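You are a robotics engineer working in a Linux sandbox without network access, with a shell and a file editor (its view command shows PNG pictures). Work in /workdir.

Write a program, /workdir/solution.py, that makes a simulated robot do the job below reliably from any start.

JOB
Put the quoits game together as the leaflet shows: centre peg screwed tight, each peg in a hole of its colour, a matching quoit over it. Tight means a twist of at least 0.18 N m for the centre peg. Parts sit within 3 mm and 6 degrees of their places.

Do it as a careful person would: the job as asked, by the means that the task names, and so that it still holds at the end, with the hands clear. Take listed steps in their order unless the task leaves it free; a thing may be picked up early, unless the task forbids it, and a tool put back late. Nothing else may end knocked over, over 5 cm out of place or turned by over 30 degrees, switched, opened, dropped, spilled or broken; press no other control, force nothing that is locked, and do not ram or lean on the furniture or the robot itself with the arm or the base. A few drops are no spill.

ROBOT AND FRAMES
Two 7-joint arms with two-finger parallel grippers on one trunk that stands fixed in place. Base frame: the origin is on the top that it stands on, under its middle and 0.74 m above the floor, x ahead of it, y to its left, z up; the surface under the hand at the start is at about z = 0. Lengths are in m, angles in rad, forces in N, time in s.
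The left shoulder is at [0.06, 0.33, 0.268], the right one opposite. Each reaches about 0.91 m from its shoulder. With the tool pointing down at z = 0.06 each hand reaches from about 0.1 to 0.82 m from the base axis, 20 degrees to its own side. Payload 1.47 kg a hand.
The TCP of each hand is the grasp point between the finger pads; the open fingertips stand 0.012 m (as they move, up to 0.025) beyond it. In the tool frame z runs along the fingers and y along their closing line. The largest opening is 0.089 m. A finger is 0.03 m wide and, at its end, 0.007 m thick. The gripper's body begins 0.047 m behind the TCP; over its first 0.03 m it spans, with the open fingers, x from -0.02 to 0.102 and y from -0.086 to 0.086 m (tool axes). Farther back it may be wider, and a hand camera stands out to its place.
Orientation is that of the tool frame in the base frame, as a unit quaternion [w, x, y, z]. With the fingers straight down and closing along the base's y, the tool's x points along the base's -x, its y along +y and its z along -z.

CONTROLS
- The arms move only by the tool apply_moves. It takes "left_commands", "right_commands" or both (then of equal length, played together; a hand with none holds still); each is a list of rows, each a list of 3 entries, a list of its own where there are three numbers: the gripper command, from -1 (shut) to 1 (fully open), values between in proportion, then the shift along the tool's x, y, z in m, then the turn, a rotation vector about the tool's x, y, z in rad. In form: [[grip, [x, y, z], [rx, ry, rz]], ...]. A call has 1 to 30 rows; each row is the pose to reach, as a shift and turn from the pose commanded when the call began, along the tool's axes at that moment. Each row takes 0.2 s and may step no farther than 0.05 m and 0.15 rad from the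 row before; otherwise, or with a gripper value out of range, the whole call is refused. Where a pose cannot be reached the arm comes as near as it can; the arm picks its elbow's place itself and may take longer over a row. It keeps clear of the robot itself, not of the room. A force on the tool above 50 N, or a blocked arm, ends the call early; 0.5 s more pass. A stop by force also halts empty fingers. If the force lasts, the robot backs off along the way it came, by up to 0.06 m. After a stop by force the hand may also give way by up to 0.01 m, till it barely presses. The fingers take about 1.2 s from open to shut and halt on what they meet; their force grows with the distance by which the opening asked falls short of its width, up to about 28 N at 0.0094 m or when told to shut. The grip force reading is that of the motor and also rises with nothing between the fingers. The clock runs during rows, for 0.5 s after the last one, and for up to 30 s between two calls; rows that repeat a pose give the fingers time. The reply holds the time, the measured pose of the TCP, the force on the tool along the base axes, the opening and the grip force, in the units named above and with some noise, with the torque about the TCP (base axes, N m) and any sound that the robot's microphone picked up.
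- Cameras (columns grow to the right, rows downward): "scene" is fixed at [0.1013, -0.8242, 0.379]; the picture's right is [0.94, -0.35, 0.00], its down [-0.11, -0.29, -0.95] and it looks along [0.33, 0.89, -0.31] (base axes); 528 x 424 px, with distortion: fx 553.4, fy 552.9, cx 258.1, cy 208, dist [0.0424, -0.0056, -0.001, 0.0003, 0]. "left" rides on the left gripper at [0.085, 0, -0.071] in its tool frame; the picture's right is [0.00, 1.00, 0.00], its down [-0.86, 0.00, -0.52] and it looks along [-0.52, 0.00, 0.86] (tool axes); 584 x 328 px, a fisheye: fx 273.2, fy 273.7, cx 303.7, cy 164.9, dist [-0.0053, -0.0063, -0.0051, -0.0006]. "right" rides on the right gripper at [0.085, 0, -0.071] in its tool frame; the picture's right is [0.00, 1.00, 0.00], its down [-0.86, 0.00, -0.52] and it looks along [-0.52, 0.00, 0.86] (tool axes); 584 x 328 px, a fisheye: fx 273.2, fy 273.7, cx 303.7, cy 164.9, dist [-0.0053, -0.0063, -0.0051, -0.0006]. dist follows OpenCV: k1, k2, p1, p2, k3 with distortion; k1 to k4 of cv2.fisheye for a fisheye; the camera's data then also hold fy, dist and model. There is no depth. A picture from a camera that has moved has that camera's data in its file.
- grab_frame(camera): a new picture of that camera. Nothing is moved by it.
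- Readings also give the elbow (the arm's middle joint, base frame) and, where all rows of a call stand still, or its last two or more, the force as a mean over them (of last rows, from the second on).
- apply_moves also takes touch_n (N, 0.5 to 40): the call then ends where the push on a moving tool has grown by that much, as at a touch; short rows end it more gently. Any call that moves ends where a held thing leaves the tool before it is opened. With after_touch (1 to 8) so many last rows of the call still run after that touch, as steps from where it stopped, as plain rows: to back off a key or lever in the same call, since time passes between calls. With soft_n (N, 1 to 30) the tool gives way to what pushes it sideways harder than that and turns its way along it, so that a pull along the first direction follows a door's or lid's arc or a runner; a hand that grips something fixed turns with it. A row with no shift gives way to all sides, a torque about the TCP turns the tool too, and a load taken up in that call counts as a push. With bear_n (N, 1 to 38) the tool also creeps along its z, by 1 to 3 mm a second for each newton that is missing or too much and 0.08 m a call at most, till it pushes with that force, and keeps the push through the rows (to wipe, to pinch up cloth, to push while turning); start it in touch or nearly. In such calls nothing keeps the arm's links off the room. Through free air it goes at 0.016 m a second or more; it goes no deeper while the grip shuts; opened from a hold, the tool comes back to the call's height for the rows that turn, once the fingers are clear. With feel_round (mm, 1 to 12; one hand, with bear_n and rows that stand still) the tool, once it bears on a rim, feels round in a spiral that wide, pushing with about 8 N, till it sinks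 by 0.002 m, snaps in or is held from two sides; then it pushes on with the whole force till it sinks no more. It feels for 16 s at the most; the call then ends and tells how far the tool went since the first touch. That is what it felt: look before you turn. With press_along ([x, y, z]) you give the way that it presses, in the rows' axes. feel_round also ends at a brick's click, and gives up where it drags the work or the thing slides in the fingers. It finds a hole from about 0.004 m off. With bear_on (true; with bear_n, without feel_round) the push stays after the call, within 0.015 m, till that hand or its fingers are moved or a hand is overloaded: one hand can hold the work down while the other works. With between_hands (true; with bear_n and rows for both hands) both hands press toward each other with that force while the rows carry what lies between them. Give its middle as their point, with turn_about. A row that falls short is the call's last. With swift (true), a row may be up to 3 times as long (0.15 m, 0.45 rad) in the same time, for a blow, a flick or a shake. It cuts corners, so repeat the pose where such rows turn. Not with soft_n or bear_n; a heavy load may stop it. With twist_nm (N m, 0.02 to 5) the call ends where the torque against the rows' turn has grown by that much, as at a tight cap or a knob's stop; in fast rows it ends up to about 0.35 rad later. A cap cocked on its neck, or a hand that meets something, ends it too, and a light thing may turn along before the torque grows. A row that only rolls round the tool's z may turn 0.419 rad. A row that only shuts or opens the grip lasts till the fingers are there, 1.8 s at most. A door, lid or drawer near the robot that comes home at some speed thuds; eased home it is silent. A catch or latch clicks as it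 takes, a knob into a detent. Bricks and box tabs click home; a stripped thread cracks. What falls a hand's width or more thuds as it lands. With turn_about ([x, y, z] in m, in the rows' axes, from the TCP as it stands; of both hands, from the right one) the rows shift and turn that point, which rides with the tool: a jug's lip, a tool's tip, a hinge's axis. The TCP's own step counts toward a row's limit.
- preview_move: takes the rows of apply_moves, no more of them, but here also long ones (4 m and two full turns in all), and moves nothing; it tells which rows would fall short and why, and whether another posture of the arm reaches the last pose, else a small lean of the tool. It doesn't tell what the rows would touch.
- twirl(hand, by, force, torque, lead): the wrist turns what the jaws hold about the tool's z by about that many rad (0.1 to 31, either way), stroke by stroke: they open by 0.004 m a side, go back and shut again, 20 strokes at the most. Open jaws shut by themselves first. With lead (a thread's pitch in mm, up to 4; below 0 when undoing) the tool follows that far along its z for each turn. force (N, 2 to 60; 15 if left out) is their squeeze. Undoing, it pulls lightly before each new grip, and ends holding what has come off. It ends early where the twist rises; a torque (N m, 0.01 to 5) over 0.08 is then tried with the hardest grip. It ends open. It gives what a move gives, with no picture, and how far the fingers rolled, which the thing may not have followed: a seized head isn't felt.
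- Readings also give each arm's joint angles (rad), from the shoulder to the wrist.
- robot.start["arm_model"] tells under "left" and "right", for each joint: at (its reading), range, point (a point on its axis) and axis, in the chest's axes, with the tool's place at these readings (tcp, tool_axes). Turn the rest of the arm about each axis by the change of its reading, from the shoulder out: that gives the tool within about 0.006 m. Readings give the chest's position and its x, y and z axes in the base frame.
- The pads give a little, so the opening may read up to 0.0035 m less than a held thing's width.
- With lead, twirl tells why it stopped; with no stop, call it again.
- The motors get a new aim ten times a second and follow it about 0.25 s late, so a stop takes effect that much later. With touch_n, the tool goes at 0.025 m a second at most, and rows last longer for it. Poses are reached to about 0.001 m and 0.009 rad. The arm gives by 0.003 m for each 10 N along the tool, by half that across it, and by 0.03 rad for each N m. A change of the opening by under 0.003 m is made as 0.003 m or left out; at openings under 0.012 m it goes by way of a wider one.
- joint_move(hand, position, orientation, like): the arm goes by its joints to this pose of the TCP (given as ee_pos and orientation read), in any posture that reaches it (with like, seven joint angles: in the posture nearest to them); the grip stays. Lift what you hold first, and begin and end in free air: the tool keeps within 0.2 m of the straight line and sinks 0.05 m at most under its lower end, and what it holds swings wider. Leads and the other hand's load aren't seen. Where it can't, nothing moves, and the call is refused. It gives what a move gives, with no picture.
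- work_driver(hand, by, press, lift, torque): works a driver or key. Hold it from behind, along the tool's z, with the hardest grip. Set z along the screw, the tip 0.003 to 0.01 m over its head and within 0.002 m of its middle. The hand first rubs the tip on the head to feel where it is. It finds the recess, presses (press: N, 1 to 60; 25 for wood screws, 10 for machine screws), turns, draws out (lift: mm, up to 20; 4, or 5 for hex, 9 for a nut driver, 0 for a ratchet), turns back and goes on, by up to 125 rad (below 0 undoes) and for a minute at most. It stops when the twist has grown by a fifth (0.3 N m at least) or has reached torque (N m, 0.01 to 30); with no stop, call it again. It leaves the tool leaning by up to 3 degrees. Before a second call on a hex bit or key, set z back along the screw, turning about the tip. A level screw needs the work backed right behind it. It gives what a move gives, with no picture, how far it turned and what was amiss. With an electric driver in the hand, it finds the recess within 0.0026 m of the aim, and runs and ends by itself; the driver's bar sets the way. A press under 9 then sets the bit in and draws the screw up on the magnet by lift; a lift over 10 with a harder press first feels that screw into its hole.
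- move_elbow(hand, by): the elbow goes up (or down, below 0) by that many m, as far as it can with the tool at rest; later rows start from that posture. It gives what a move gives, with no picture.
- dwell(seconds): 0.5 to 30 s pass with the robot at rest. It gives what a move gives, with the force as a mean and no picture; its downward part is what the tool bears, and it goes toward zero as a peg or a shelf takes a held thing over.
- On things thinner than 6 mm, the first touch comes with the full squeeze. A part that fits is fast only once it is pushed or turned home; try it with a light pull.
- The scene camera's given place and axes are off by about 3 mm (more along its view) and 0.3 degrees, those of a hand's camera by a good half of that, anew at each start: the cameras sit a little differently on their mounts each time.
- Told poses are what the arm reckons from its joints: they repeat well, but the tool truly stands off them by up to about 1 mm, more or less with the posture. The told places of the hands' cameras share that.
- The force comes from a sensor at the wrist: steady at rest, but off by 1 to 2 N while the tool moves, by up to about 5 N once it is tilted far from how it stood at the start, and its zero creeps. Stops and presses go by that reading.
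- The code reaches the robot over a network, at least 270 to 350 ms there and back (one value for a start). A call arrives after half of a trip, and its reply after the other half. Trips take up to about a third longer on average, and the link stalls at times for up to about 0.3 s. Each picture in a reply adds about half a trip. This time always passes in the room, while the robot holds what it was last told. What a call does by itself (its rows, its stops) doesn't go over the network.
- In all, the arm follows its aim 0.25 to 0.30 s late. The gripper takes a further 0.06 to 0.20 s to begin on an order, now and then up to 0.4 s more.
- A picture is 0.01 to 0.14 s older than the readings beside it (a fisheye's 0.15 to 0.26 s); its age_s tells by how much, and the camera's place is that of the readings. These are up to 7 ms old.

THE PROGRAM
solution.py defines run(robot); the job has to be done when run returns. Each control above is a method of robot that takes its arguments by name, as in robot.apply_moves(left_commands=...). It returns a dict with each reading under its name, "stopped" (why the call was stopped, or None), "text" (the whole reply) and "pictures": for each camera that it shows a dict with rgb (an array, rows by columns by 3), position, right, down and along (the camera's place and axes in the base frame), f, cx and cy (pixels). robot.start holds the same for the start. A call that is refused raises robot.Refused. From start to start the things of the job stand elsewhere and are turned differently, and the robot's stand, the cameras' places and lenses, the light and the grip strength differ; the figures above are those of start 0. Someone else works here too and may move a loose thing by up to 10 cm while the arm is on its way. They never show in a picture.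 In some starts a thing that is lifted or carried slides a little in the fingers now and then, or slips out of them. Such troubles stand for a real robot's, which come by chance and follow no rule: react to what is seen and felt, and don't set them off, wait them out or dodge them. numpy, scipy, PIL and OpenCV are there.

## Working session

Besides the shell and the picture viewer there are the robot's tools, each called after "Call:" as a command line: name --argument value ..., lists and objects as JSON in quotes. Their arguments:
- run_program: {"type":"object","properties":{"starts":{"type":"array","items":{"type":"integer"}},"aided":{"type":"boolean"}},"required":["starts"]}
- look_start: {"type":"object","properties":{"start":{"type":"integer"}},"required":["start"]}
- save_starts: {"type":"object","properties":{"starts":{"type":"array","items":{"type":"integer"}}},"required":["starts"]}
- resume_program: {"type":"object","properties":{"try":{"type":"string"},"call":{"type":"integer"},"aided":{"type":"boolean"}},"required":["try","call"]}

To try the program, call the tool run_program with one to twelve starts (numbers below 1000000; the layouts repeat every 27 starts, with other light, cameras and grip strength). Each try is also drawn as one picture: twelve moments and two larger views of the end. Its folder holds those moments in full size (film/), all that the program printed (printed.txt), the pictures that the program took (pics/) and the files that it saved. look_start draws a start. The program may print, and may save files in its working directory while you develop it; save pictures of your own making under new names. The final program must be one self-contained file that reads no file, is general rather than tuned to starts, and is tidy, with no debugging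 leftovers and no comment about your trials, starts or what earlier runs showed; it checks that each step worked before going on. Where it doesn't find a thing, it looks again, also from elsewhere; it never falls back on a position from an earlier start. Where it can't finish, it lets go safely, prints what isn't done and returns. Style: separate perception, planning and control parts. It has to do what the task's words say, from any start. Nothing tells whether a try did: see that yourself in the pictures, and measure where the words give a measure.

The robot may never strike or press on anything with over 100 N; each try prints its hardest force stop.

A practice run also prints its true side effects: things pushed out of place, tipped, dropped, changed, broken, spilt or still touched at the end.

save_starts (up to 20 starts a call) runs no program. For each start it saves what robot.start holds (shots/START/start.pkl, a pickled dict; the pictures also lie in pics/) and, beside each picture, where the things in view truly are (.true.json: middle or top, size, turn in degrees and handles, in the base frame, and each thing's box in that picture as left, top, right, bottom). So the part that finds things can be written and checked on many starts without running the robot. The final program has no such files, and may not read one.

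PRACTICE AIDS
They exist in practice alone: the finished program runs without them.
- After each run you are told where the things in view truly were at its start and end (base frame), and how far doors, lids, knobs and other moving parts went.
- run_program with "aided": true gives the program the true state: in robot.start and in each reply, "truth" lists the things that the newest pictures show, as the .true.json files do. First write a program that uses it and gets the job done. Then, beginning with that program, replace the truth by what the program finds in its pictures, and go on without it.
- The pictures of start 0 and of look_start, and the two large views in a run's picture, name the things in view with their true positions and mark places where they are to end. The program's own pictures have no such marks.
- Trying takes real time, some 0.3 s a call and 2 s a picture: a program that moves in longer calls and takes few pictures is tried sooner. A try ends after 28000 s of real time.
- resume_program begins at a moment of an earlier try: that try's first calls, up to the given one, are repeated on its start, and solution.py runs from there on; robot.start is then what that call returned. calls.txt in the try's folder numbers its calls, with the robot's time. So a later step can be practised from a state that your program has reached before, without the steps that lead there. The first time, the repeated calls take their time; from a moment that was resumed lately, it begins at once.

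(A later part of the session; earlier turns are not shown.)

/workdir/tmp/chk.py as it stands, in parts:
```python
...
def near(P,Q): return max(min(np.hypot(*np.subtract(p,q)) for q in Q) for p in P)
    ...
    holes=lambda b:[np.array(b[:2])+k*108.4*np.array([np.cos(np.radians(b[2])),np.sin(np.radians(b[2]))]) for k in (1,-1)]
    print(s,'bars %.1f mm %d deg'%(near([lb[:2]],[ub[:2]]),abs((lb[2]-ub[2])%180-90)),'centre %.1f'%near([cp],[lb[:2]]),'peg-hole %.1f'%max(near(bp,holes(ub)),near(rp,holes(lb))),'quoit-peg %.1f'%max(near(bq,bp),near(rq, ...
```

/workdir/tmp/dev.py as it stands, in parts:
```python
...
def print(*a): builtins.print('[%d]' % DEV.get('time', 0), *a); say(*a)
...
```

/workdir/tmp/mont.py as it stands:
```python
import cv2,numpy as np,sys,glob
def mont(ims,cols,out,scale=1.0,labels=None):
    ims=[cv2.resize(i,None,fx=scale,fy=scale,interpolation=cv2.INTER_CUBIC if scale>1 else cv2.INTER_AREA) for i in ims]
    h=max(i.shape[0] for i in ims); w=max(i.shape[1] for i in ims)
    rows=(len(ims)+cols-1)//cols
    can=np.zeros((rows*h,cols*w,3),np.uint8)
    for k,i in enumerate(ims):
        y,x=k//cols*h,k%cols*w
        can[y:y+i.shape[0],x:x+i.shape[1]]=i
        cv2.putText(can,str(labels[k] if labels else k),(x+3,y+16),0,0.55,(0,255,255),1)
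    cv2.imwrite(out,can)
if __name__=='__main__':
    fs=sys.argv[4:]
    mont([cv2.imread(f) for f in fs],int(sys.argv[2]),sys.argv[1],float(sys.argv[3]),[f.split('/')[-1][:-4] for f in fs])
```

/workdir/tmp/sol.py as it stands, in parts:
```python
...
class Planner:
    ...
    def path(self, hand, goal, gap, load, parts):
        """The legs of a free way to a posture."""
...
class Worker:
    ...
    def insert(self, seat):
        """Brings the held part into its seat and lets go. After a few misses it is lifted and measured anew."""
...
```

View /workdir/tmp/a.jpg

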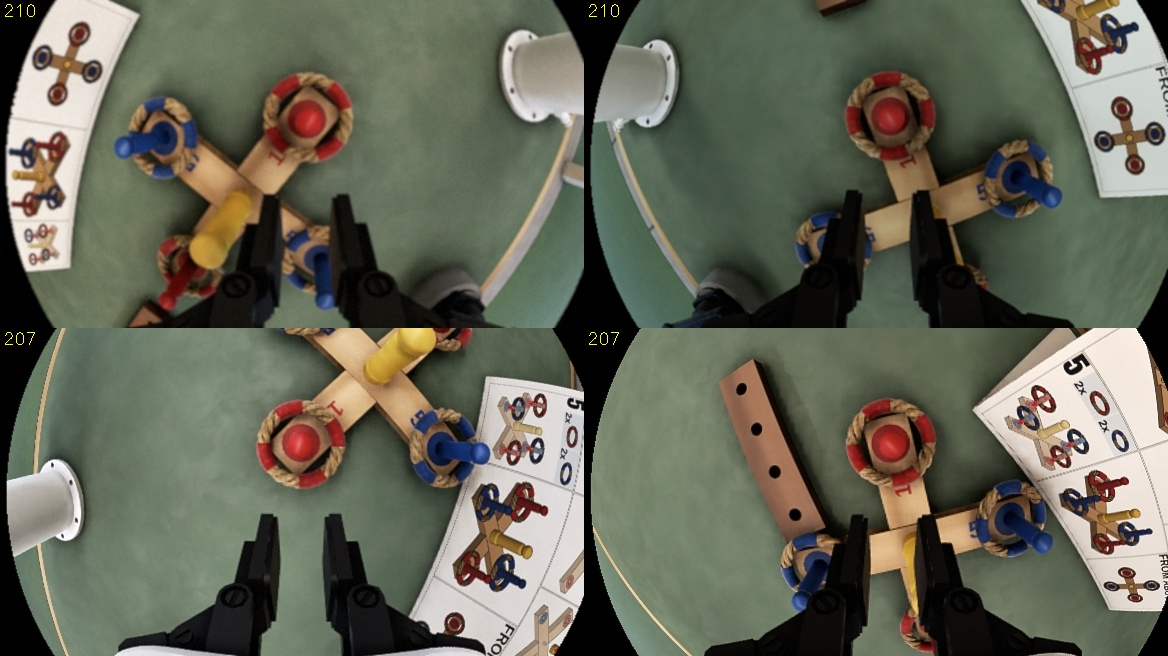

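Call:
run_program --starts '[212,214,216,217,218,219,220,221,222,224,225,226]'

```text
start 212: the program ran to its end; ended at 816 s after 398 calls; force stops 0; side effects: none; picture: runs/038_start212/film.png
truly, at the start (base frame, m): lower bar middle [0.091, 0.195, 0.016], turned 166.0 degrees; upper bar middle [0.181, 0.527, 0.01], turned 96.0 degrees; blue peg middle [0.335, 0.592, 0.055], turned -100.0 degrees; blue quoit middle [0.351, 0.018, 0.007], turned 62.0 degrees; red peg middle [0.327, 0.543, 0.055], turned -100.0 degrees; red quoit middle [0.143, -0.131, 0.007], turned 55.0 degrees; red peg middle [0.318, 0.494, 0.055], turned -100.0 degrees; red quoit middle [0.154, 0.02, 0.007], turned 153.0 degrees; blue peg middle [0.309, 0.445, 0.055], turned -100.0 degrees; blue quoit middle [0.273, -0.187, 0.007], turned -11.0 degrees; centre peg middle [0.486, 0.265, 0.014], turned 67.0 degrees; leaflet middle [0.648, 0.127, 0.133], turned -90.0 degrees; peg holder middle [0.322, 0.518, 0.011], turned -100.0 degrees
truly, at the end (base frame, m): lower bar middle [0.528, 0.523, 0.016], turned -49.0 degrees; upper bar middle [0.528, 0.523, 0.01], turned 41.0 degrees; blue peg middle [0.447, 0.452, 0.053], turned -139.0 degrees; blue quoit middle [0.446, 0.452, 0.027], turned -168.0 degrees; red peg middle [0.457, 0.605, 0.053], turned -110.0 degrees; red quoit middle [0.458, 0.606, 0.027], turned 167.0 degrees; red peg middle [0.599, 0.441, 0.053], turned -124.0 degrees; red quoit middle [0.598, 0.441, 0.027], turned 58.0 degrees; blue peg middle [0.609, 0.595, 0.053], turned -95.0 degrees; blue quoit middle [0.608, 0.595, 0.027], turned 89.0 degrees; centre peg middle [0.528, 0.523, 0.079], turned -131.0 degrees
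Trouble: the fingers did not close on the centre peg
The quoits game is put together.

start 214: the program ran to its end; ended at 801 s after 374 calls; force stops 0; side effects: none; picture: runs/038_start214/film.png
truly, at the start (base frame, m): lower bar middle [0.177, 0.088, 0.016], turned -73.0 degrees; upper bar middle [0.419, 0.442, 0.01], turned -107.0 degrees; blue peg middle [0.3, 0.427, 0.055], turned -88.0 degrees; blue quoit middle [0.09, -0.172, 0.007], turned 111.0 degrees; red peg middle [0.302, 0.377, 0.055], turned -88.0 degrees; red quoit middle [0.283, -0.175, 0.007], turned -136.0 degrees; red peg middle [0.304, 0.327, 0.055], turned -88.0 degrees; red quoit middle [0.367, 0.018, 0.007], turned 170.0 degrees; blue peg middle [0.306, 0.277, 0.055], turned -88.0 degrees; blue quoit middle [0.501, -0.253, 0.007], turned 62.0 degrees; centre peg middle [0.394, 0.123, 0.014], turned 159.0 degrees; leaflet middle [0.629, 0.049, 0.133], turned -94.0 degrees; peg holder middle [0.303, 0.352, 0.011], turned -88.0 degrees
truly, at the end (base frame, m): lower bar middle [0.327, -0.019, 0.016], turned -60.0 degrees; upper bar middle [0.327, -0.019, 0.01], turned -150.0 degrees; blue peg middle [0.234, -0.073, 0.053], turned -176.0 degrees; blue quoit middle [0.419, 0.036, 0.027], turned -177.0 degrees; red peg middle [0.382, -0.112, 0.053], turned -74.0 degrees; red quoit middle [0.272, 0.075, 0.027], turned -84.0 degrees; red peg middle [0.272, 0.074, 0.053], turned -165.0 degrees; red quoit middle [0.381, -0.111, 0.027], turned 60.0 degrees; blue peg middle [0.42, 0.036, 0.053], turned -105.0 degrees; blue quoit middle [0.234, -0.075, 0.027], turned -179.0 degrees; centre peg middle [0.327, -0.019, 0.079], turned -16.0 degrees
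Trouble: the left arm was stopped in row 5 (left hand): the held thing left the tool; the commanded pose is now the measured one
Trouble: the upper bar slipped out of the fingers
The quoits game is put together.

start 216: the program ran to its end; ended at 782 s after 350 calls; force stops 0; side effects: none; picture: runs/038_start216/film.png
truly, at the start (base frame, m): lower bar middle [0.346, 0.04, 0.016], turned -93.0 degrees; upper bar middle [0.403, 0.347, 0.01], turned 69.0 degrees; blue peg middle [0.232, 0.422, 0.055], turned -77.0 degrees; blue quoit middle [0.226, -0.275, 0.007], turned -162.0 degrees; red peg middle [0.243, 0.373, 0.055], turned -77.0 degrees; red quoit middle [0.17, -0.075, 0.007], turned -144.0 degrees; red peg middle [0.254, 0.325, 0.055], turned -77.0 degrees; red quoit middle [0.455, -0.017, 0.007], turned -57.0 degrees; blue peg middle [0.265, 0.276, 0.055], turned -77.0 degrees; blue quoit middle [0.428, -0.266, 0.007], turned -28.0 degrees; centre peg middle [0.265, 0.09, 0.014], turned 81.0 degrees; leaflet middle [0.643, 0.04, 0.133], turned -89.0 degrees; peg holder middle [0.248, 0.349, 0.011], turned -77.0 degrees
truly, at the end (base frame, m): lower bar middle [0.533, -0.425, 0.016], turned -100.0 degrees; upper bar middle [0.533, -0.425, 0.01], turned -9.0 degrees; blue peg middle [0.426, -0.408, 0.053], turned 129.0 degrees; blue quoit middle [0.64, -0.442, 0.027], turned 43.0 degrees; red peg middle [0.515, -0.531, 0.053], turned 143.0 degrees; red quoit middle [0.514, -0.53, 0.027], turned -9.0 degrees; red peg middle [0.551, -0.319, 0.053], turned -159.0 degrees; red quoit middle [0.552, -0.319, 0.027], turned -78.0 degrees; blue peg middle [0.64, -0.441, 0.053], turned 167.0 degrees; blue quoit middle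 [0.427, -0.408, 0.027], turned -23.0 degrees; centre peg middle [0.533, -0.425, 0.079], turned -41.0 degrees
The quoits game is put together.

start 217: the program ran to its end; ended at 706 s after 329 calls; force stops 0; side effects: none; picture: runs/038_start217/film.png
truly, at the start (base frame, m): lower bar middle [0.422, 0.462, 0.016], turned -113.0 degrees; upper bar middle [0.164, 0.289, 0.01], turned 96.0 degrees; blue peg middle [0.258, 0.6, 0.055], turned -80.0 degrees; blue quoit middle [0.264, -0.008, 0.007], turned -80.0 degrees; red peg middle [0.267, 0.551, 0.055], turned -80.0 degrees; red quoit middle [0.191, -0.179, 0.007], turned 156.0 degrees; red peg middle [0.275, 0.502, 0.055], turned -80.0 degrees; red quoit middle [0.342, 0.12, 0.007], turned 69.0 degrees; blue peg middle [0.284, 0.452, 0.055], turned -80.0 degrees; blue quoit middle [0.411, -0.157, 0.007], turned 89.0 degrees; centre peg middle [0.298, 0.27, 0.014], turned -122.0 degrees; leaflet middle [0.618, 0.187, 0.133], turned -88.0 degrees; peg holder middle [0.271, 0.526, 0.011], turned -80.0 degrees
truly, at the end (base frame, m): lower bar middle [0.513, 0.584, 0.016], turned 56.0 degrees; upper bar middle [0.512, 0.584, 0.01], turned -34.0 degrees; blue peg middle [0.423, 0.644, 0.053], turned -93.0 degrees; blue quoit middle [0.423, 0.644, 0.027], turned 21.0 degrees; red peg middle [0.453, 0.495, 0.053], turned -123.0 degrees; red quoit middle [0.573, 0.674, 0.027], turned -74.0 degrees; red peg middle [0.573, 0.673, 0.053], turned -93.0 degrees; red quoit middle [0.452, 0.495, 0.027], turned -172.0 degrees; blue peg middle [0.603, 0.524, 0.053], turned -94.0 degrees; blue quoit middle [0.602, 0.523, 0.027], turned -87.0 degrees; centre peg middle [0.513, 0.584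, 0.079], turned -10.0 degrees
The quoits game is put together.

start 218: the program ran to its end; ended at 747 s after 359 calls; force stops 0; side effects: none; picture: runs/038_start218/film.png
truly, at the start (base frame, m): lower bar middle [0.302, 0.098, 0.016], turned -53.0 degrees; upper bar middle [0.413, 0.556, 0.01], turned 27.0 degrees; blue peg middle [0.612, 0.514, 0.055], turned -144.0 degrees; blue quoit middle [0.383, 0.208, 0.007], turned 22.0 degrees; red peg middle [0.572, 0.484, 0.055], turned -144.0 degrees; red quoit middle [0.106, 0.102, 0.007], turned 167.0 degrees; red peg middle [0.532, 0.455, 0.055], turned -144.0 degrees; red quoit middle [0.323, 0.349, 0.007], turned -116.0 degrees; blue peg middle [0.492, 0.425, 0.055], turned -144.0 degrees; blue quoit middle [0.132, -0.147, 0.007], turned -120.0 degrees; centre peg middle [0.529, 0.285, 0.014], turned -165.0 degrees; leaflet middle [0.617, -0.01, 0.133], turned -138.0 degrees; peg holder middle [0.552, 0.47, 0.011], turned -144.0 degrees
truly, at the end (base frame, m): lower bar middle [0.28, 0.004, 0.016], turned -71.0 degrees; upper bar middle [0.279, 0.004, 0.01], turned 20.0 degrees; blue peg middle [0.381, 0.041, 0.053], turned 152.0 degrees; blue quoit middle [0.38, 0.042, 0.027], turned 161.0 degrees; red peg middle [0.244, 0.105, 0.053], turned 168.0 degrees; red quoit middle [0.243, 0.106, 0.027], turned -77.0 degrees; red peg middle [0.316, -0.098, 0.053], turned 138.0 degrees; red quoit middle [0.316, -0.098, 0.027], turned -54.0 degrees; blue peg middle [0.178, -0.033, 0.053], turned 138.0 degrees; blue quoit middle [0.178, -0.034, 0.027], turned 132.0 degrees; centre peg middle [0.28, 0.004, 0.079], turned -12.0 degrees; leaflet middle [0.617, -0.01, 0.133],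 turned -138.0 degrees
The quoits game is put together.

start 219: the program ran to its end; ended at 786 s after 365 calls; force stops 0; side effects: none; picture: runs/038_start219/film.png
truly, at the start (base frame, m): lower bar middle [0.308, -0.275, 0.016], turned -93.0 degrees; upper bar middle [0.199, -0.119, 0.01], turned -90.0 degrees; blue peg middle [0.399, 0.123, 0.055], turned -70.0 degrees; blue quoit middle [0.183, -0.378, 0.007], turned -99.0 degrees; red peg middle [0.416, 0.076, 0.055], turned -70.0 degrees; red quoit middle [0.144, -0.647, 0.007], turned 0.0 degrees; red peg middle [0.433, 0.029, 0.055], turned -70.0 degrees; red quoit middle [0.418, -0.469, 0.007], turned -145.0 degrees; blue peg middle [0.449, -0.018, 0.055], turned -70.0 degrees; blue quoit middle [0.382, -0.661, 0.007], turned 150.0 degrees; centre peg middle [0.429, -0.176, 0.014], turned 141.0 degrees; peg holder middle [0.424, 0.052, 0.011], turned -70.0 degrees; leaflet middle [0.634, -0.348, 0.133], turned -93.0 degrees
truly, at the end (base frame, m): lower bar middle [0.228, 0.051, 0.016], turned 58.0 degrees; upper bar middle [0.228, 0.051, 0.01], turned -31.0 degrees; blue peg middle [0.32, -0.005, 0.053], turned -92.0 degrees; red peg middle [0.171, -0.04, 0.053], turned -109.0 degrees; red quoit middle [0.172, -0.04, 0.027], turned 122.0 degrees; red peg middle [0.286, 0.142, 0.053], turned -61.0 degrees; red quoit middle [0.287, 0.143, 0.027], turned 157.0 degrees; blue peg middle [0.136, 0.107, 0.053], turned -35.0 degrees; blue quoit middle [0.321, -0.005, 0.027], turned -96.0 degrees; centre peg middle [0.228, 0.051, 0.079], turned 37.0 degrees
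The quoits game is put together.

start 220: the program ran to its end; ended at 887 s after 411 calls; force stops 0; side effects: none; picture: runs/038_start220/film.png
truly, at the start (base frame, m): lower bar middle [0.439, 0.131, 0.016], turned -94.0 degrees; upper bar middle [0.189, 0.264, 0.01], turned 96.0 degrees; blue peg middle [0.306, 0.2, 0.055], turned -85.0 degrees; blue quoit middle [0.306, -0.348, 0.007], turned 116.0 degrees; red peg middle [0.311, 0.15, 0.055], turned -85.0 degrees; red quoit middle [0.127, -0.626, 0.007], turned 119.0 degrees; red peg middle [0.315, 0.1, 0.055], turned -85.0 degrees; red quoit middle [0.108, -0.179, 0.007], turned -112.0 degrees; blue peg middle [0.32, 0.051, 0.055], turned -85.0 degrees; blue quoit middle [0.397, -0.55, 0.007], turned 16.0 degrees; centre peg middle [0.149, -0.061, 0.014], turned 152.0 degrees; leaflet middle [0.627, -0.1, 0.133], turned -83.0 degrees; peg holder middle [0.313, 0.125, 0.011], turned -85.0 degrees
truly, at the end (base frame, m): lower bar middle [0.375, -0.079, 0.016], turned -123.0 degrees; upper bar middle [0.374, -0.079, 0.01], turned -32.0 degrees; blue peg middle [0.283, -0.021, 0.053], turned -96.0 degrees; blue quoit middle [0.467, -0.136, 0.027], turned -7.0 degrees; red peg middle [0.433, 0.012, 0.053], turned -112.0 degrees; red quoit middle [0.433, 0.012, 0.027], turned -123.0 degrees; red peg middle [0.317, -0.169, 0.053], turned -112.0 degrees; red quoit middle [0.315, -0.17, 0.027], turned 75.0 degrees; blue peg middle [0.466, -0.137, 0.053], turned -81.0 degrees; blue quoit middle [0.282, -0.021, 0.027], turned 115.0 degrees; centre peg middle [0.375, -0.079, 0.079], turned 51.0 degrees
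The quoits game is put together.

start 221: the program ran to its end; ended at 817 s after 408 calls; force stops 0; side effects: none; picture: runs/038_start221/film.png
truly, at the start (base frame, m): lower bar middle [0.433, 0.06, 0.016], turned -142.0 degrees; upper bar middle [0.398, 0.423, 0.01], turned 80.0 degrees; blue peg middle [0.494, 0.315, 0.055], turned -121.0 degrees; blue quoit middle [0.212, 0.247, 0.007], turned 15.0 degrees; red peg middle [0.468, 0.272, 0.055], turned -121.0 degrees; red quoit middle [-0.119, 0.072, 0.007], turned 10.0 degrees; red peg middle [0.443, 0.229, 0.055], turned -121.0 degrees; red quoit middle [0.204, -0.034, 0.007], turned 105.0 degrees; blue peg middle [0.417, 0.186, 0.055], turned -121.0 degrees; blue quoit middle [0.264, 0.088, 0.007], turned -116.0 degrees; centre peg middle [0.694, 0.325, 0.014], turned 133.0 degrees; leaflet middle [0.583, -0.037, 0.133], turned -131.0 degrees; peg holder middle [0.455, 0.25, 0.011], turned -121.0 degrees
truly, at the end (base frame, m): lower bar middle [0.534, 0.612, 0.016], turned 84.0 degrees; upper bar middle [0.534, 0.612, 0.01], turned 174.0 degrees; blue peg middle [0.427, 0.623, 0.053], turned -80.0 degrees; blue quoit middle [0.426, 0.623, 0.027], turned 174.0 degrees; red peg middle [0.523, 0.505, 0.053], turned -95.0 degrees; red quoit middle [0.546, 0.72, 0.027], turned -6.0 degrees; red peg middle [0.546, 0.72, 0.053], turned -81.0 degrees; red quoit middle [0.524, 0.505, 0.027], turned -154.0 degrees; blue peg middle [0.642, 0.602, 0.053], turned -82.0 degrees; blue quoit middle [0.641, 0.601, 0.027], turned -80.0 degrees; centre peg middle [0.534, 0.612, 0.079], turned 92.0 degrees
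The quoits game is put together.

start 222: the program ran to its end; ended at 749 s after 343 calls; force stops 0; side effects: none; picture: runs/038_start222/film.png
truly, at the start (base frame, m): lower bar middle [0.232, 0.308, 0.016], turned 95.0 degrees; upper bar middle [0.175, 0.599, 0.01], turned -61.0 degrees; blue peg middle [0.383, 0.671, 0.055], turned -91.0 degrees; blue quoit middle [0.156, 0.025, 0.007], turned -77.0 degrees; red peg middle [0.382, 0.621, 0.055], turned -91.0 degrees; red quoit middle [0.313, -0.156, 0.007], turned 118.0 degrees; red peg middle [0.381, 0.571, 0.055], turned -91.0 degrees; red quoit middle [0.352, 0.238, 0.007], turned 118.0 degrees; blue peg middle [0.38, 0.521, 0.055], turned -91.0 degrees; blue quoit middle [0.299, 0.091, 0.007], turned -164.0 degrees; centre peg middle [0.397, 0.413, 0.014], turned -87.0 degrees; peg holder middle [0.382, 0.596, 0.011], turned -91.0 degrees; leaflet middle [0.629, 0.34, 0.133], turned -83.0 degrees
truly, at the end (base frame, m): lower bar middle [0.425, -0.022, 0.016], turned 97.0 degrees; upper bar middle [0.425, -0.022, 0.01], turned -173.0 degrees; blue peg middle [0.533, -0.009, 0.053], turned -172.0 degrees; blue quoit middle [0.317, -0.036, 0.027], turned -70.0 degrees; red peg middle [0.412, 0.084, 0.053], turned -173.0 degrees; red quoit middle [0.438, -0.131, 0.027], turned 153.0 degrees; red peg middle [0.438, -0.129, 0.053], turned -174.0 degrees; red quoit middle [0.413, 0.087, 0.027], turned 70.0 degrees; blue peg middle [0.319, -0.036, 0.053], turned 174.0 degrees; blue quoit middle [0.533, -0.009, 0.027], turned -65.0 degrees; centre peg middle [0.425, -0.022, 0.079], turned -87.0 degrees
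The quoits game is put together.

start 224: the program ran to its end; ended at 1059 s after 525 calls; force stops 0; side effects: none; picture: runs/038_start224/film.png
truly, at the start (base frame, m): lower bar middle [0.305, -0.079, 0.016], turned 31.0 degrees; upper bar middle [-0.052, -0.135, 0.01], turned -47.0 degrees; blue peg middle [0.068, 0.077, 0.055], turned -45.0 degrees; blue quoit middle [0.393, -0.391, 0.007], turned -33.0 degrees; red peg middle [0.104, 0.042, 0.055], turned -45.0 degrees; red quoit middle [0.584, -0.533, 0.007], turned -172.0 degrees; red peg middle [0.139, 0.007, 0.055], turned -45.0 degrees; red quoit middle [0.343, -0.261, 0.007], turned 171.0 degrees; blue peg middle [0.175, -0.028, 0.055], turned -45.0 degrees; blue quoit middle [0.718, -0.419, 0.007], turned 76.0 degrees; centre peg middle [0.164, -0.185, 0.014], turned -41.0 degrees; leaflet middle [0.608, -0.005, 0.133], turned -47.0 degrees; peg holder middle [0.122, 0.024, 0.011], turned -45.0 degrees
truly, at the end (base frame, m): lower bar middle [0.307, 0.149, 0.016], turned 25.0 degrees; upper bar middle [0.307, 0.148, 0.01], turned -65.0 degrees; blue peg middle [0.353, 0.051, 0.053], turned -84.0 degrees; blue quoit middle [0.353, 0.051, 0.027], turned 37.0 degrees; red peg middle [0.209, 0.102, 0.053], turned -178.0 degrees; red quoit middle [0.21, 0.102, 0.027], turned 101.0 degrees; red peg middle [0.404, 0.195, 0.053], turned -73.0 degrees; red quoit middle [0.403, 0.196, 0.027], turned 130.0 degrees; blue peg middle [0.261, 0.246, 0.053], turned -53.0 degrees; blue quoit middle [0.262, 0.244, 0.027], turned 177.0 degrees; centre peg middle [0.307, 0.149, 0.079], turned 13.0 degrees; leaflet middle [0.608, -0.005, 0.133], turned -47.0 degrees
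Trouble: the right arm was stopped (right hand): the held thing left the tool; the commanded pose is now the measured one
Trouble: the red peg slipped out of the fingers
Trouble: the right arm was stopped in row 6 (right hand): the held thing left the tool; the commanded pose is now the measured one
Trouble: the red quoit slipped out of the fingers
Trouble: the left arm was stopped in row 6 (left hand): the held thing left the tool; the commanded pose is now the measured one
Trouble: the red quoit slipped out of the fingers
Trouble: the blue quoit does not sit right
The quoits game is put together.

start 225: the program ran to its end; ended at 881 s after 433 calls; force stops 0; side effects: none; picture: runs/038_start225/film.png
truly, at the start (base frame, m): lower bar middle [0.43, 0.142, 0.016], turned -126.0 degrees; upper bar middle [0.291, 0.436, 0.01], turned 77.0 degrees; blue peg middle [0.6, 0.439, 0.055], turned -131.0 degrees; blue quoit middle [0.249, 0.179, 0.007], turned -30.0 degrees; red peg middle [0.567, 0.402, 0.055], turned -131.0 degrees; red quoit middle [0.1, 0.125, 0.007], turned -118.0 degrees; red peg middle [0.534, 0.364, 0.055], turned -131.0 degrees; red quoit middle [0.411, 0.27, 0.007], turned 48.0 degrees; blue peg middle [0.501, 0.326, 0.055], turned -131.0 degrees; blue quoit middle [0.166, -0.171, 0.007], turned -123.0 degrees; centre peg middle [0.733, 0.448, 0.014], turned 110.0 degrees; leaflet middle [0.649, 0.053, 0.133], turned -140.0 degrees; peg holder middle [0.55, 0.383, 0.011], turned -131.0 degrees
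truly, at the end (base frame, m): lower bar middle [0.33, -0.021, 0.016], turned -138.0 degrees; upper bar middle [0.33, -0.022, 0.01], turned -48.0 degrees; blue peg middle [0.402, -0.102, 0.053], turned 163.0 degrees; blue quoit middle [0.258, 0.059, 0.027], turned 50.0 degrees; red peg middle [0.41, 0.05, 0.053], turned 176.0 degrees; red quoit middle [0.41, 0.052, 0.027], turned -26.0 degrees; red peg middle [0.249, -0.093, 0.053], turned 162.0 degrees; red quoit middle [0.248, -0.093, 0.027], turned -3.0 degrees; blue peg middle [0.257, 0.059, 0.053], turned -169.0 degrees; blue quoit middle [0.402, -0.103, 0.027], turned -112.0 degrees; centre peg middle [0.33, -0.021, 0.079], turned 14.0 degrees
Trouble: the left arm was stopped (left hand): the held thing left the tool; the commanded pose is now the measured one
Trouble: the blue quoit slipped out of the fingers
Trouble: the blue quoit does not sit right
The quoits game is put together.

start 226: the program ran to its end; ended at 751 s after 360 calls; force stops 0; side effects: none; picture: runs/038_start226/film.png
truly, at the start (base frame, m): lower bar middle [0.306, 0.102, 0.016], turned -135.0 degrees; upper bar middle [0.358, 0.602, 0.01], turned 64.0 degrees; blue peg middle [0.636, 0.427, 0.055], turned -133.0 degrees; blue quoit middle [0.261, 0.372, 0.007], turned 89.0 degrees; red peg middle [0.601, 0.391, 0.055], turned -133.0 degrees; red quoit middle [-0.132, 0.09, 0.007], turned -87.0 degrees; red peg middle [0.567, 0.354, 0.055], turned -133.0 degrees; red quoit middle [0.197, 0.219, 0.007], turned 112.0 degrees; blue peg middle [0.533, 0.318, 0.055], turned -133.0 degrees; blue quoit middle [0.017, -0.143, 0.007], turned 100.0 degrees; centre peg middle [0.402, 0.303, 0.014], turned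 -78.0 degrees; leaflet middle [0.544, -0.001, 0.133], turned -135.0 degrees; peg holder middle [0.584, 0.373, 0.011], turned -133.0 degrees
truly, at the end (base frame, m): lower bar middle [0.25, -0.005, 0.016], turned 17.0 degrees; upper bar middle [0.25, -0.004, 0.01], turned -72.0 degrees; blue peg middle [0.217, 0.098, 0.053], turned 180.0 degrees; blue quoit middle [0.217, 0.099, 0.027], turned -56.0 degrees; red peg middle [0.147, -0.037, 0.053], turned 135.0 degrees; red quoit middle [0.147, -0.037, 0.027], turned -39.0 degrees; red peg middle [0.353, 0.027, 0.053], turned -180.0 degrees; red quoit middle [0.353, 0.028, 0.027], turned -121.0 degrees; blue peg middle [0.283, -0.108, 0.053], turned 165.0 degrees; blue quoit middle [0.282, -0.108, 0.027], turned -43.0 degrees; centre peg middle [0.25, -0.005, 0.079], turned -74.0 degrees
The quoits game is put together.
```

```bash
cd /workdir; python3 - <<'E'
import re
s=open('tmp/chk.py').read()
new='''D={
212:((528,523,-49),(528,523,41),(528,523),[(447,452),(609,595)],[(446,452),(608,595)],[(457,605),(599,441)],[(458,606),(598,441)]),
214:((327,-19,-60),(327,-19,-150),(327,-19),[(234,-73),(420,36)],[(419,36),(234,-75)],[(382,-112),(272,74)],[(272,75),(381,-111)]),
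216:((533,-425,-100),(533,-425,-9),(533,-425),[(426,-408),(640,-441)],[(640,-442),(427,-408)],[(515,-531),(551,-319)],[(514,-530),(552,-319)]),
217:((513,584,56),(512,584,-34),(513,584),[(423,644),(603,524)],[(423,644),(602,523)],[(453,495),(573,673)],[(573,674),(452,495)]),
218:((280,4,-71),(279,4,20),(280,4),[(381,41),(178,-33)],[(380,42),(178,-34)],[(244,105),(316,-98)],[(243,106),(316,-98)]),
219:((228,51,58),(228,51,-31),(228,51),[(320,-5),(136,107)],[(321,-5)],[(171,-40),(286,142)],[(172,-40),(287,143)]),
220:((375,-79,-123),(374,-79,-32),(375,-79),[(283,-21),(466,-137)],[(467,-136),(282,-21)],[(433,12),(317,-169)],[(433,12),(315,-170)]),
221:((534,612,84),(534,612,174),(534,612),[(427,623),(642,602)],[(426,623),(641,601)],[(523,505),(546,720)],[(546,720),(524,505)]),
222:((425,-22,97),(425,-22,-173),(425,-22),[(533,-9),(319,-36)],[(317,-36),(533,-9)],[(412,84),(438,-129)],[(438,-131),(413,87)]),
224:((307,149,25),(307,148,-65),(307,149),[(353,51),(261,246)],[(353,51),(262,244)],[(209,102),(404,195)],[(210,102),(403,196)]),
225:((330,-21,-138),(330,-22,-48),(330,-21),[(402,-102),(257,59)],[(258,59),(402,-103)],[(410,50),(249,-93)],[(410,52),(248,-93)]),
226:((250,-5,17),(250,-4,-72),(250,-5),[(217,98),(283,-108)],[(217,99),(282,-108)],[(147,-37),(353,27)],[(147,-37),(353,28)]),
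'''
s=s.replace('D={\n',new).replace("'quoit-peg %.1f'","'quoit-hole %.1f'%max(near(bq,holes(ub)),near(rq,holes(lb))),'span %.1f %.1f'%(np.hypot(*np.subtract(*bp))/2,np.hypot(*np.subtract(*rp))/2),'quoit-peg %.1f'")
exec(s)
E
python3 - <<'E'
import glob,cv2,sys
sys.path.insert(0,'/workdir/tmp')
from mont import mont
ims=[];lab=[]
for r in ('219','222'):
    for f in sorted(glob.glob(f'/workdir/runs/038_start{r}/pics/*.png'),key=lambda f:int(f.split('/')[-1].split('_')[0]))[-4:]:
        ims.append(cv2.imread(f)); lab.append(r+' '+f.split('/')[-1])
mont(ims,2,'/workdir/tmp/a.jpg',labels=lab)
E
ls runs/038_start222/pics | tail -4
```

```text
212 bars 0.0 mm 0 deg centre 0.0 peg-hole 1.2 quoit-hole 2.0 span 108.0 108.5 quoit-peg 1.4
214 bars 0.0 mm 0 deg centre 0.0 peg-hole 1.2 quoit-hole 2.0 span 107.8 108.0 quoit-peg 2.0
216 bars 0.0 mm 1 deg centre 0.0 peg-hole 1.1 quoit-hole 1.8 span 108.3 107.5 quoit-peg 1.4
217 bars 1.0 mm 0 deg centre 0.0 peg-hole 1.3 quoit-hole 1.1 span 108.2 107.3 quoit-peg 1.4
218 bars 1.0 mm 1 deg centre 0.0 peg-hole 1.7 quoit-hole 1.8 span 108.0 107.7 quoit-peg 1.4
219 bars 0.0 mm 1 deg centre 0.0 peg-hole 1.1 quoit-hole 1.7 span 107.7 107.6 quoit-peg 1.4
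220 bars 1.0 mm 1 deg centre 0.0 peg-hole 1.4 quoit-hole 1.2 span 108.3 107.5 quoit-peg 2.2
221 bars 0.0 mm 0 deg centre 0.0 peg-hole 1.3 quoit-hole 1.6 span 108.0 108.1 quoit-peg 1.4
222 bars 0.0 mm 0 deg centre 0.0 peg-hole 1.8 quoit-hole 1.9 span 107.8 107.3 quoit-peg 3.2
224 bars 1.0 mm 0 deg centre 0.0 peg-hole 1.3 quoit-hole 2.5 span 107.8 108.0 quoit-peg 2.2
225 bars 1.0 mm 0 deg centre 0.0 peg-hole 1.6 quoit-hole 1.5 span 108.3 107.7 quoit-peg 2.0
226 bars 1.0 mm 1 deg centre 0.0 peg-hole 1.2 quoit-hole 1.7 span 108.2 107.9 quoit-peg 1.0
200 bars 0.0 mm 0 deg centre 0.0 peg-hole 1.0 quoit-hole 2.2 span 108.2 107.9 quoit-peg 2.2
201 bars 1.0 mm 0 deg centre 0.0 peg-hole 1.7 quoit-hole 2.8 span 108.2 108.2 quoit-peg 2.2
202 bars 0.0 mm 0 deg centre 0.0 peg-hole 2.2 quoit-hole 1.7 span 107.8 108.5 quoit-peg 1.0
203 bars 0.0 mm 0 deg centre 0.0 peg-hole 1.2 quoit-hole 1.7 span 107.9 107.9 quoit-peg 1.4
204 bars 0.0 mm 0 deg centre 0.0 peg-hole 1.2 quoit-hole 1.9 span 108.2 108.2 quoit-peg 1.0
205 bars 0.0 mm 0 deg centre 0.0 peg-hole 2.0 quoit-hole 1.4 span 108.0 108.0 quoit-peg 1.0
206 bars 0.0 mm 1 deg centre 0.0 peg-hole 1.8 quoit-hole 2.0 span 108.4 107.9 quoit-peg 1.4
207 bars 1.0 mm 0 deg centre 0.0 peg-hole 1.8 quoit-hole 2.1 span 107.8 107.9 quoit-peg 1.4
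208 bars 1.0 mm 1 deg centre 0.0 peg-hole 1.3 quoit-hole 1.3 span 108.4 107.6 quoit-peg 2.0
209 bars 0.0 mm 1 deg centre 0.0 peg-hole 1.8 quoit-hole 2.2 span 107.9 107.9 quoit-peg 2.2
210 bars 0.0 mm 0 deg centre 0.0 peg-hole 1.5 quoit-hole 2.3 span 108.3 107.9 quoit-peg 2.0
211 bars 0.0 mm 1 deg centre 0.0 peg-hole 1.2 quoit-hole 1.2 span 107.7 107.8 quoit-peg 0.0
386_left.json
386_left.png
388_left.json
388_left.png
```

View /workdir/tmp/a.jpg

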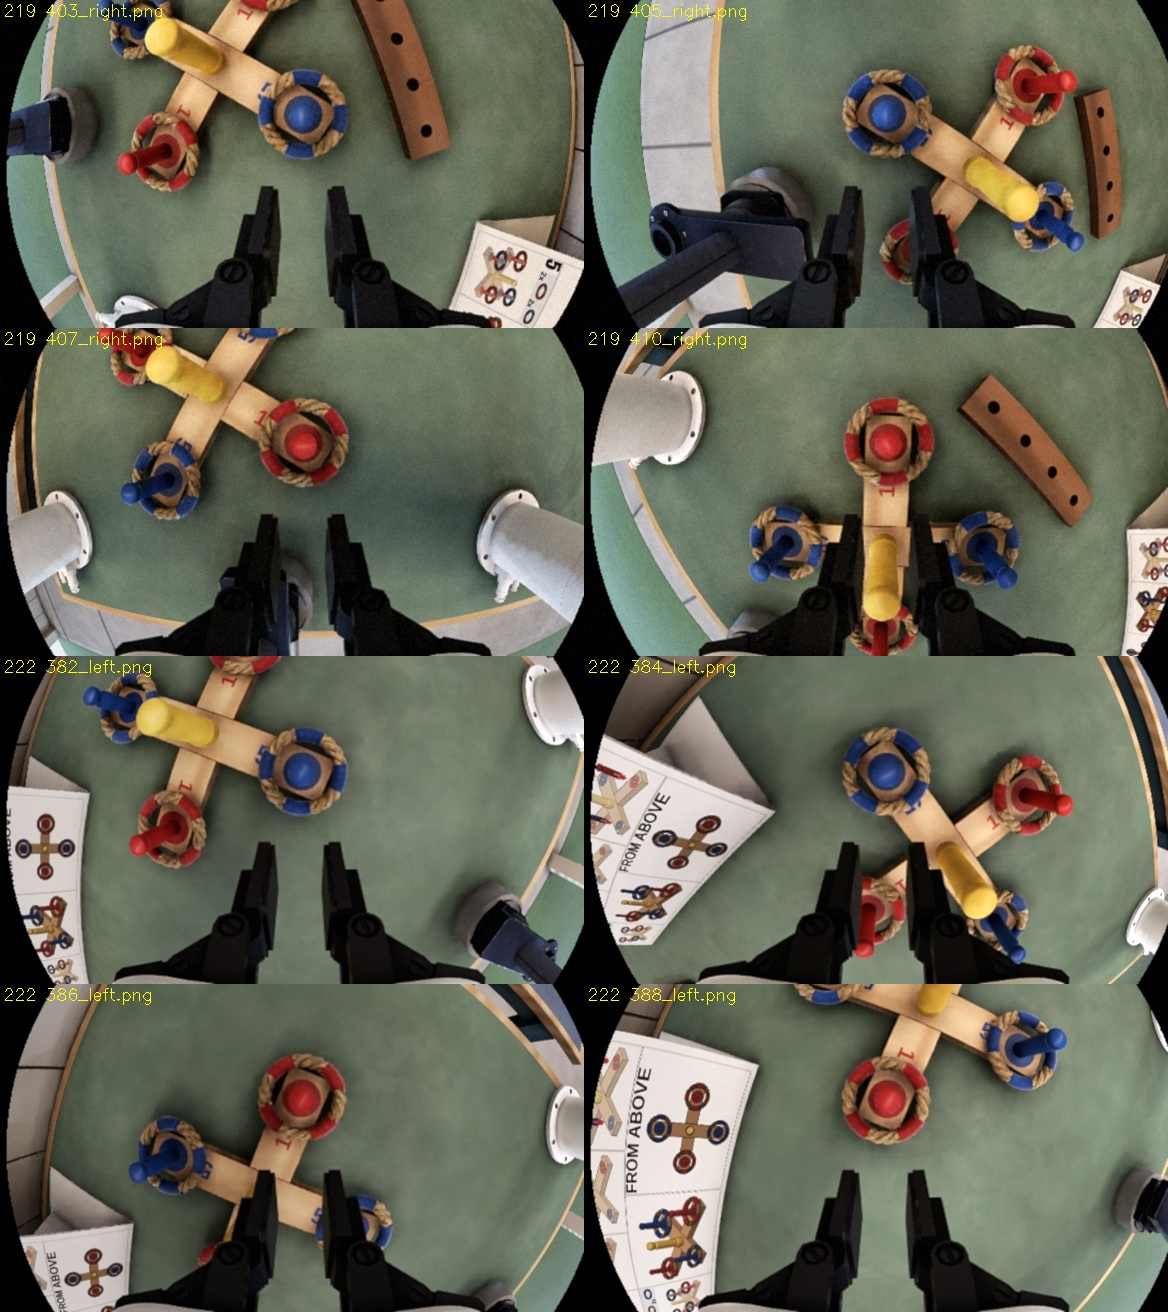

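```bash
cd /workdir && md5sum solution.py tmp/final_v1.py && python3 -c "import ast;ast.parse(open('solution.py').read());print('parses')" && wc -l solution.py && grep -nE "open\(|truth|pickle|imwrite|np\.load|np\.save" solution.py | head
```

```text
3ca85e737bf669d6d226ad4433424db2  solution.py
3ca85e737bf669d6d226ad4433424db2  tmp/final_v1.py
parses
2664 solution.py
```

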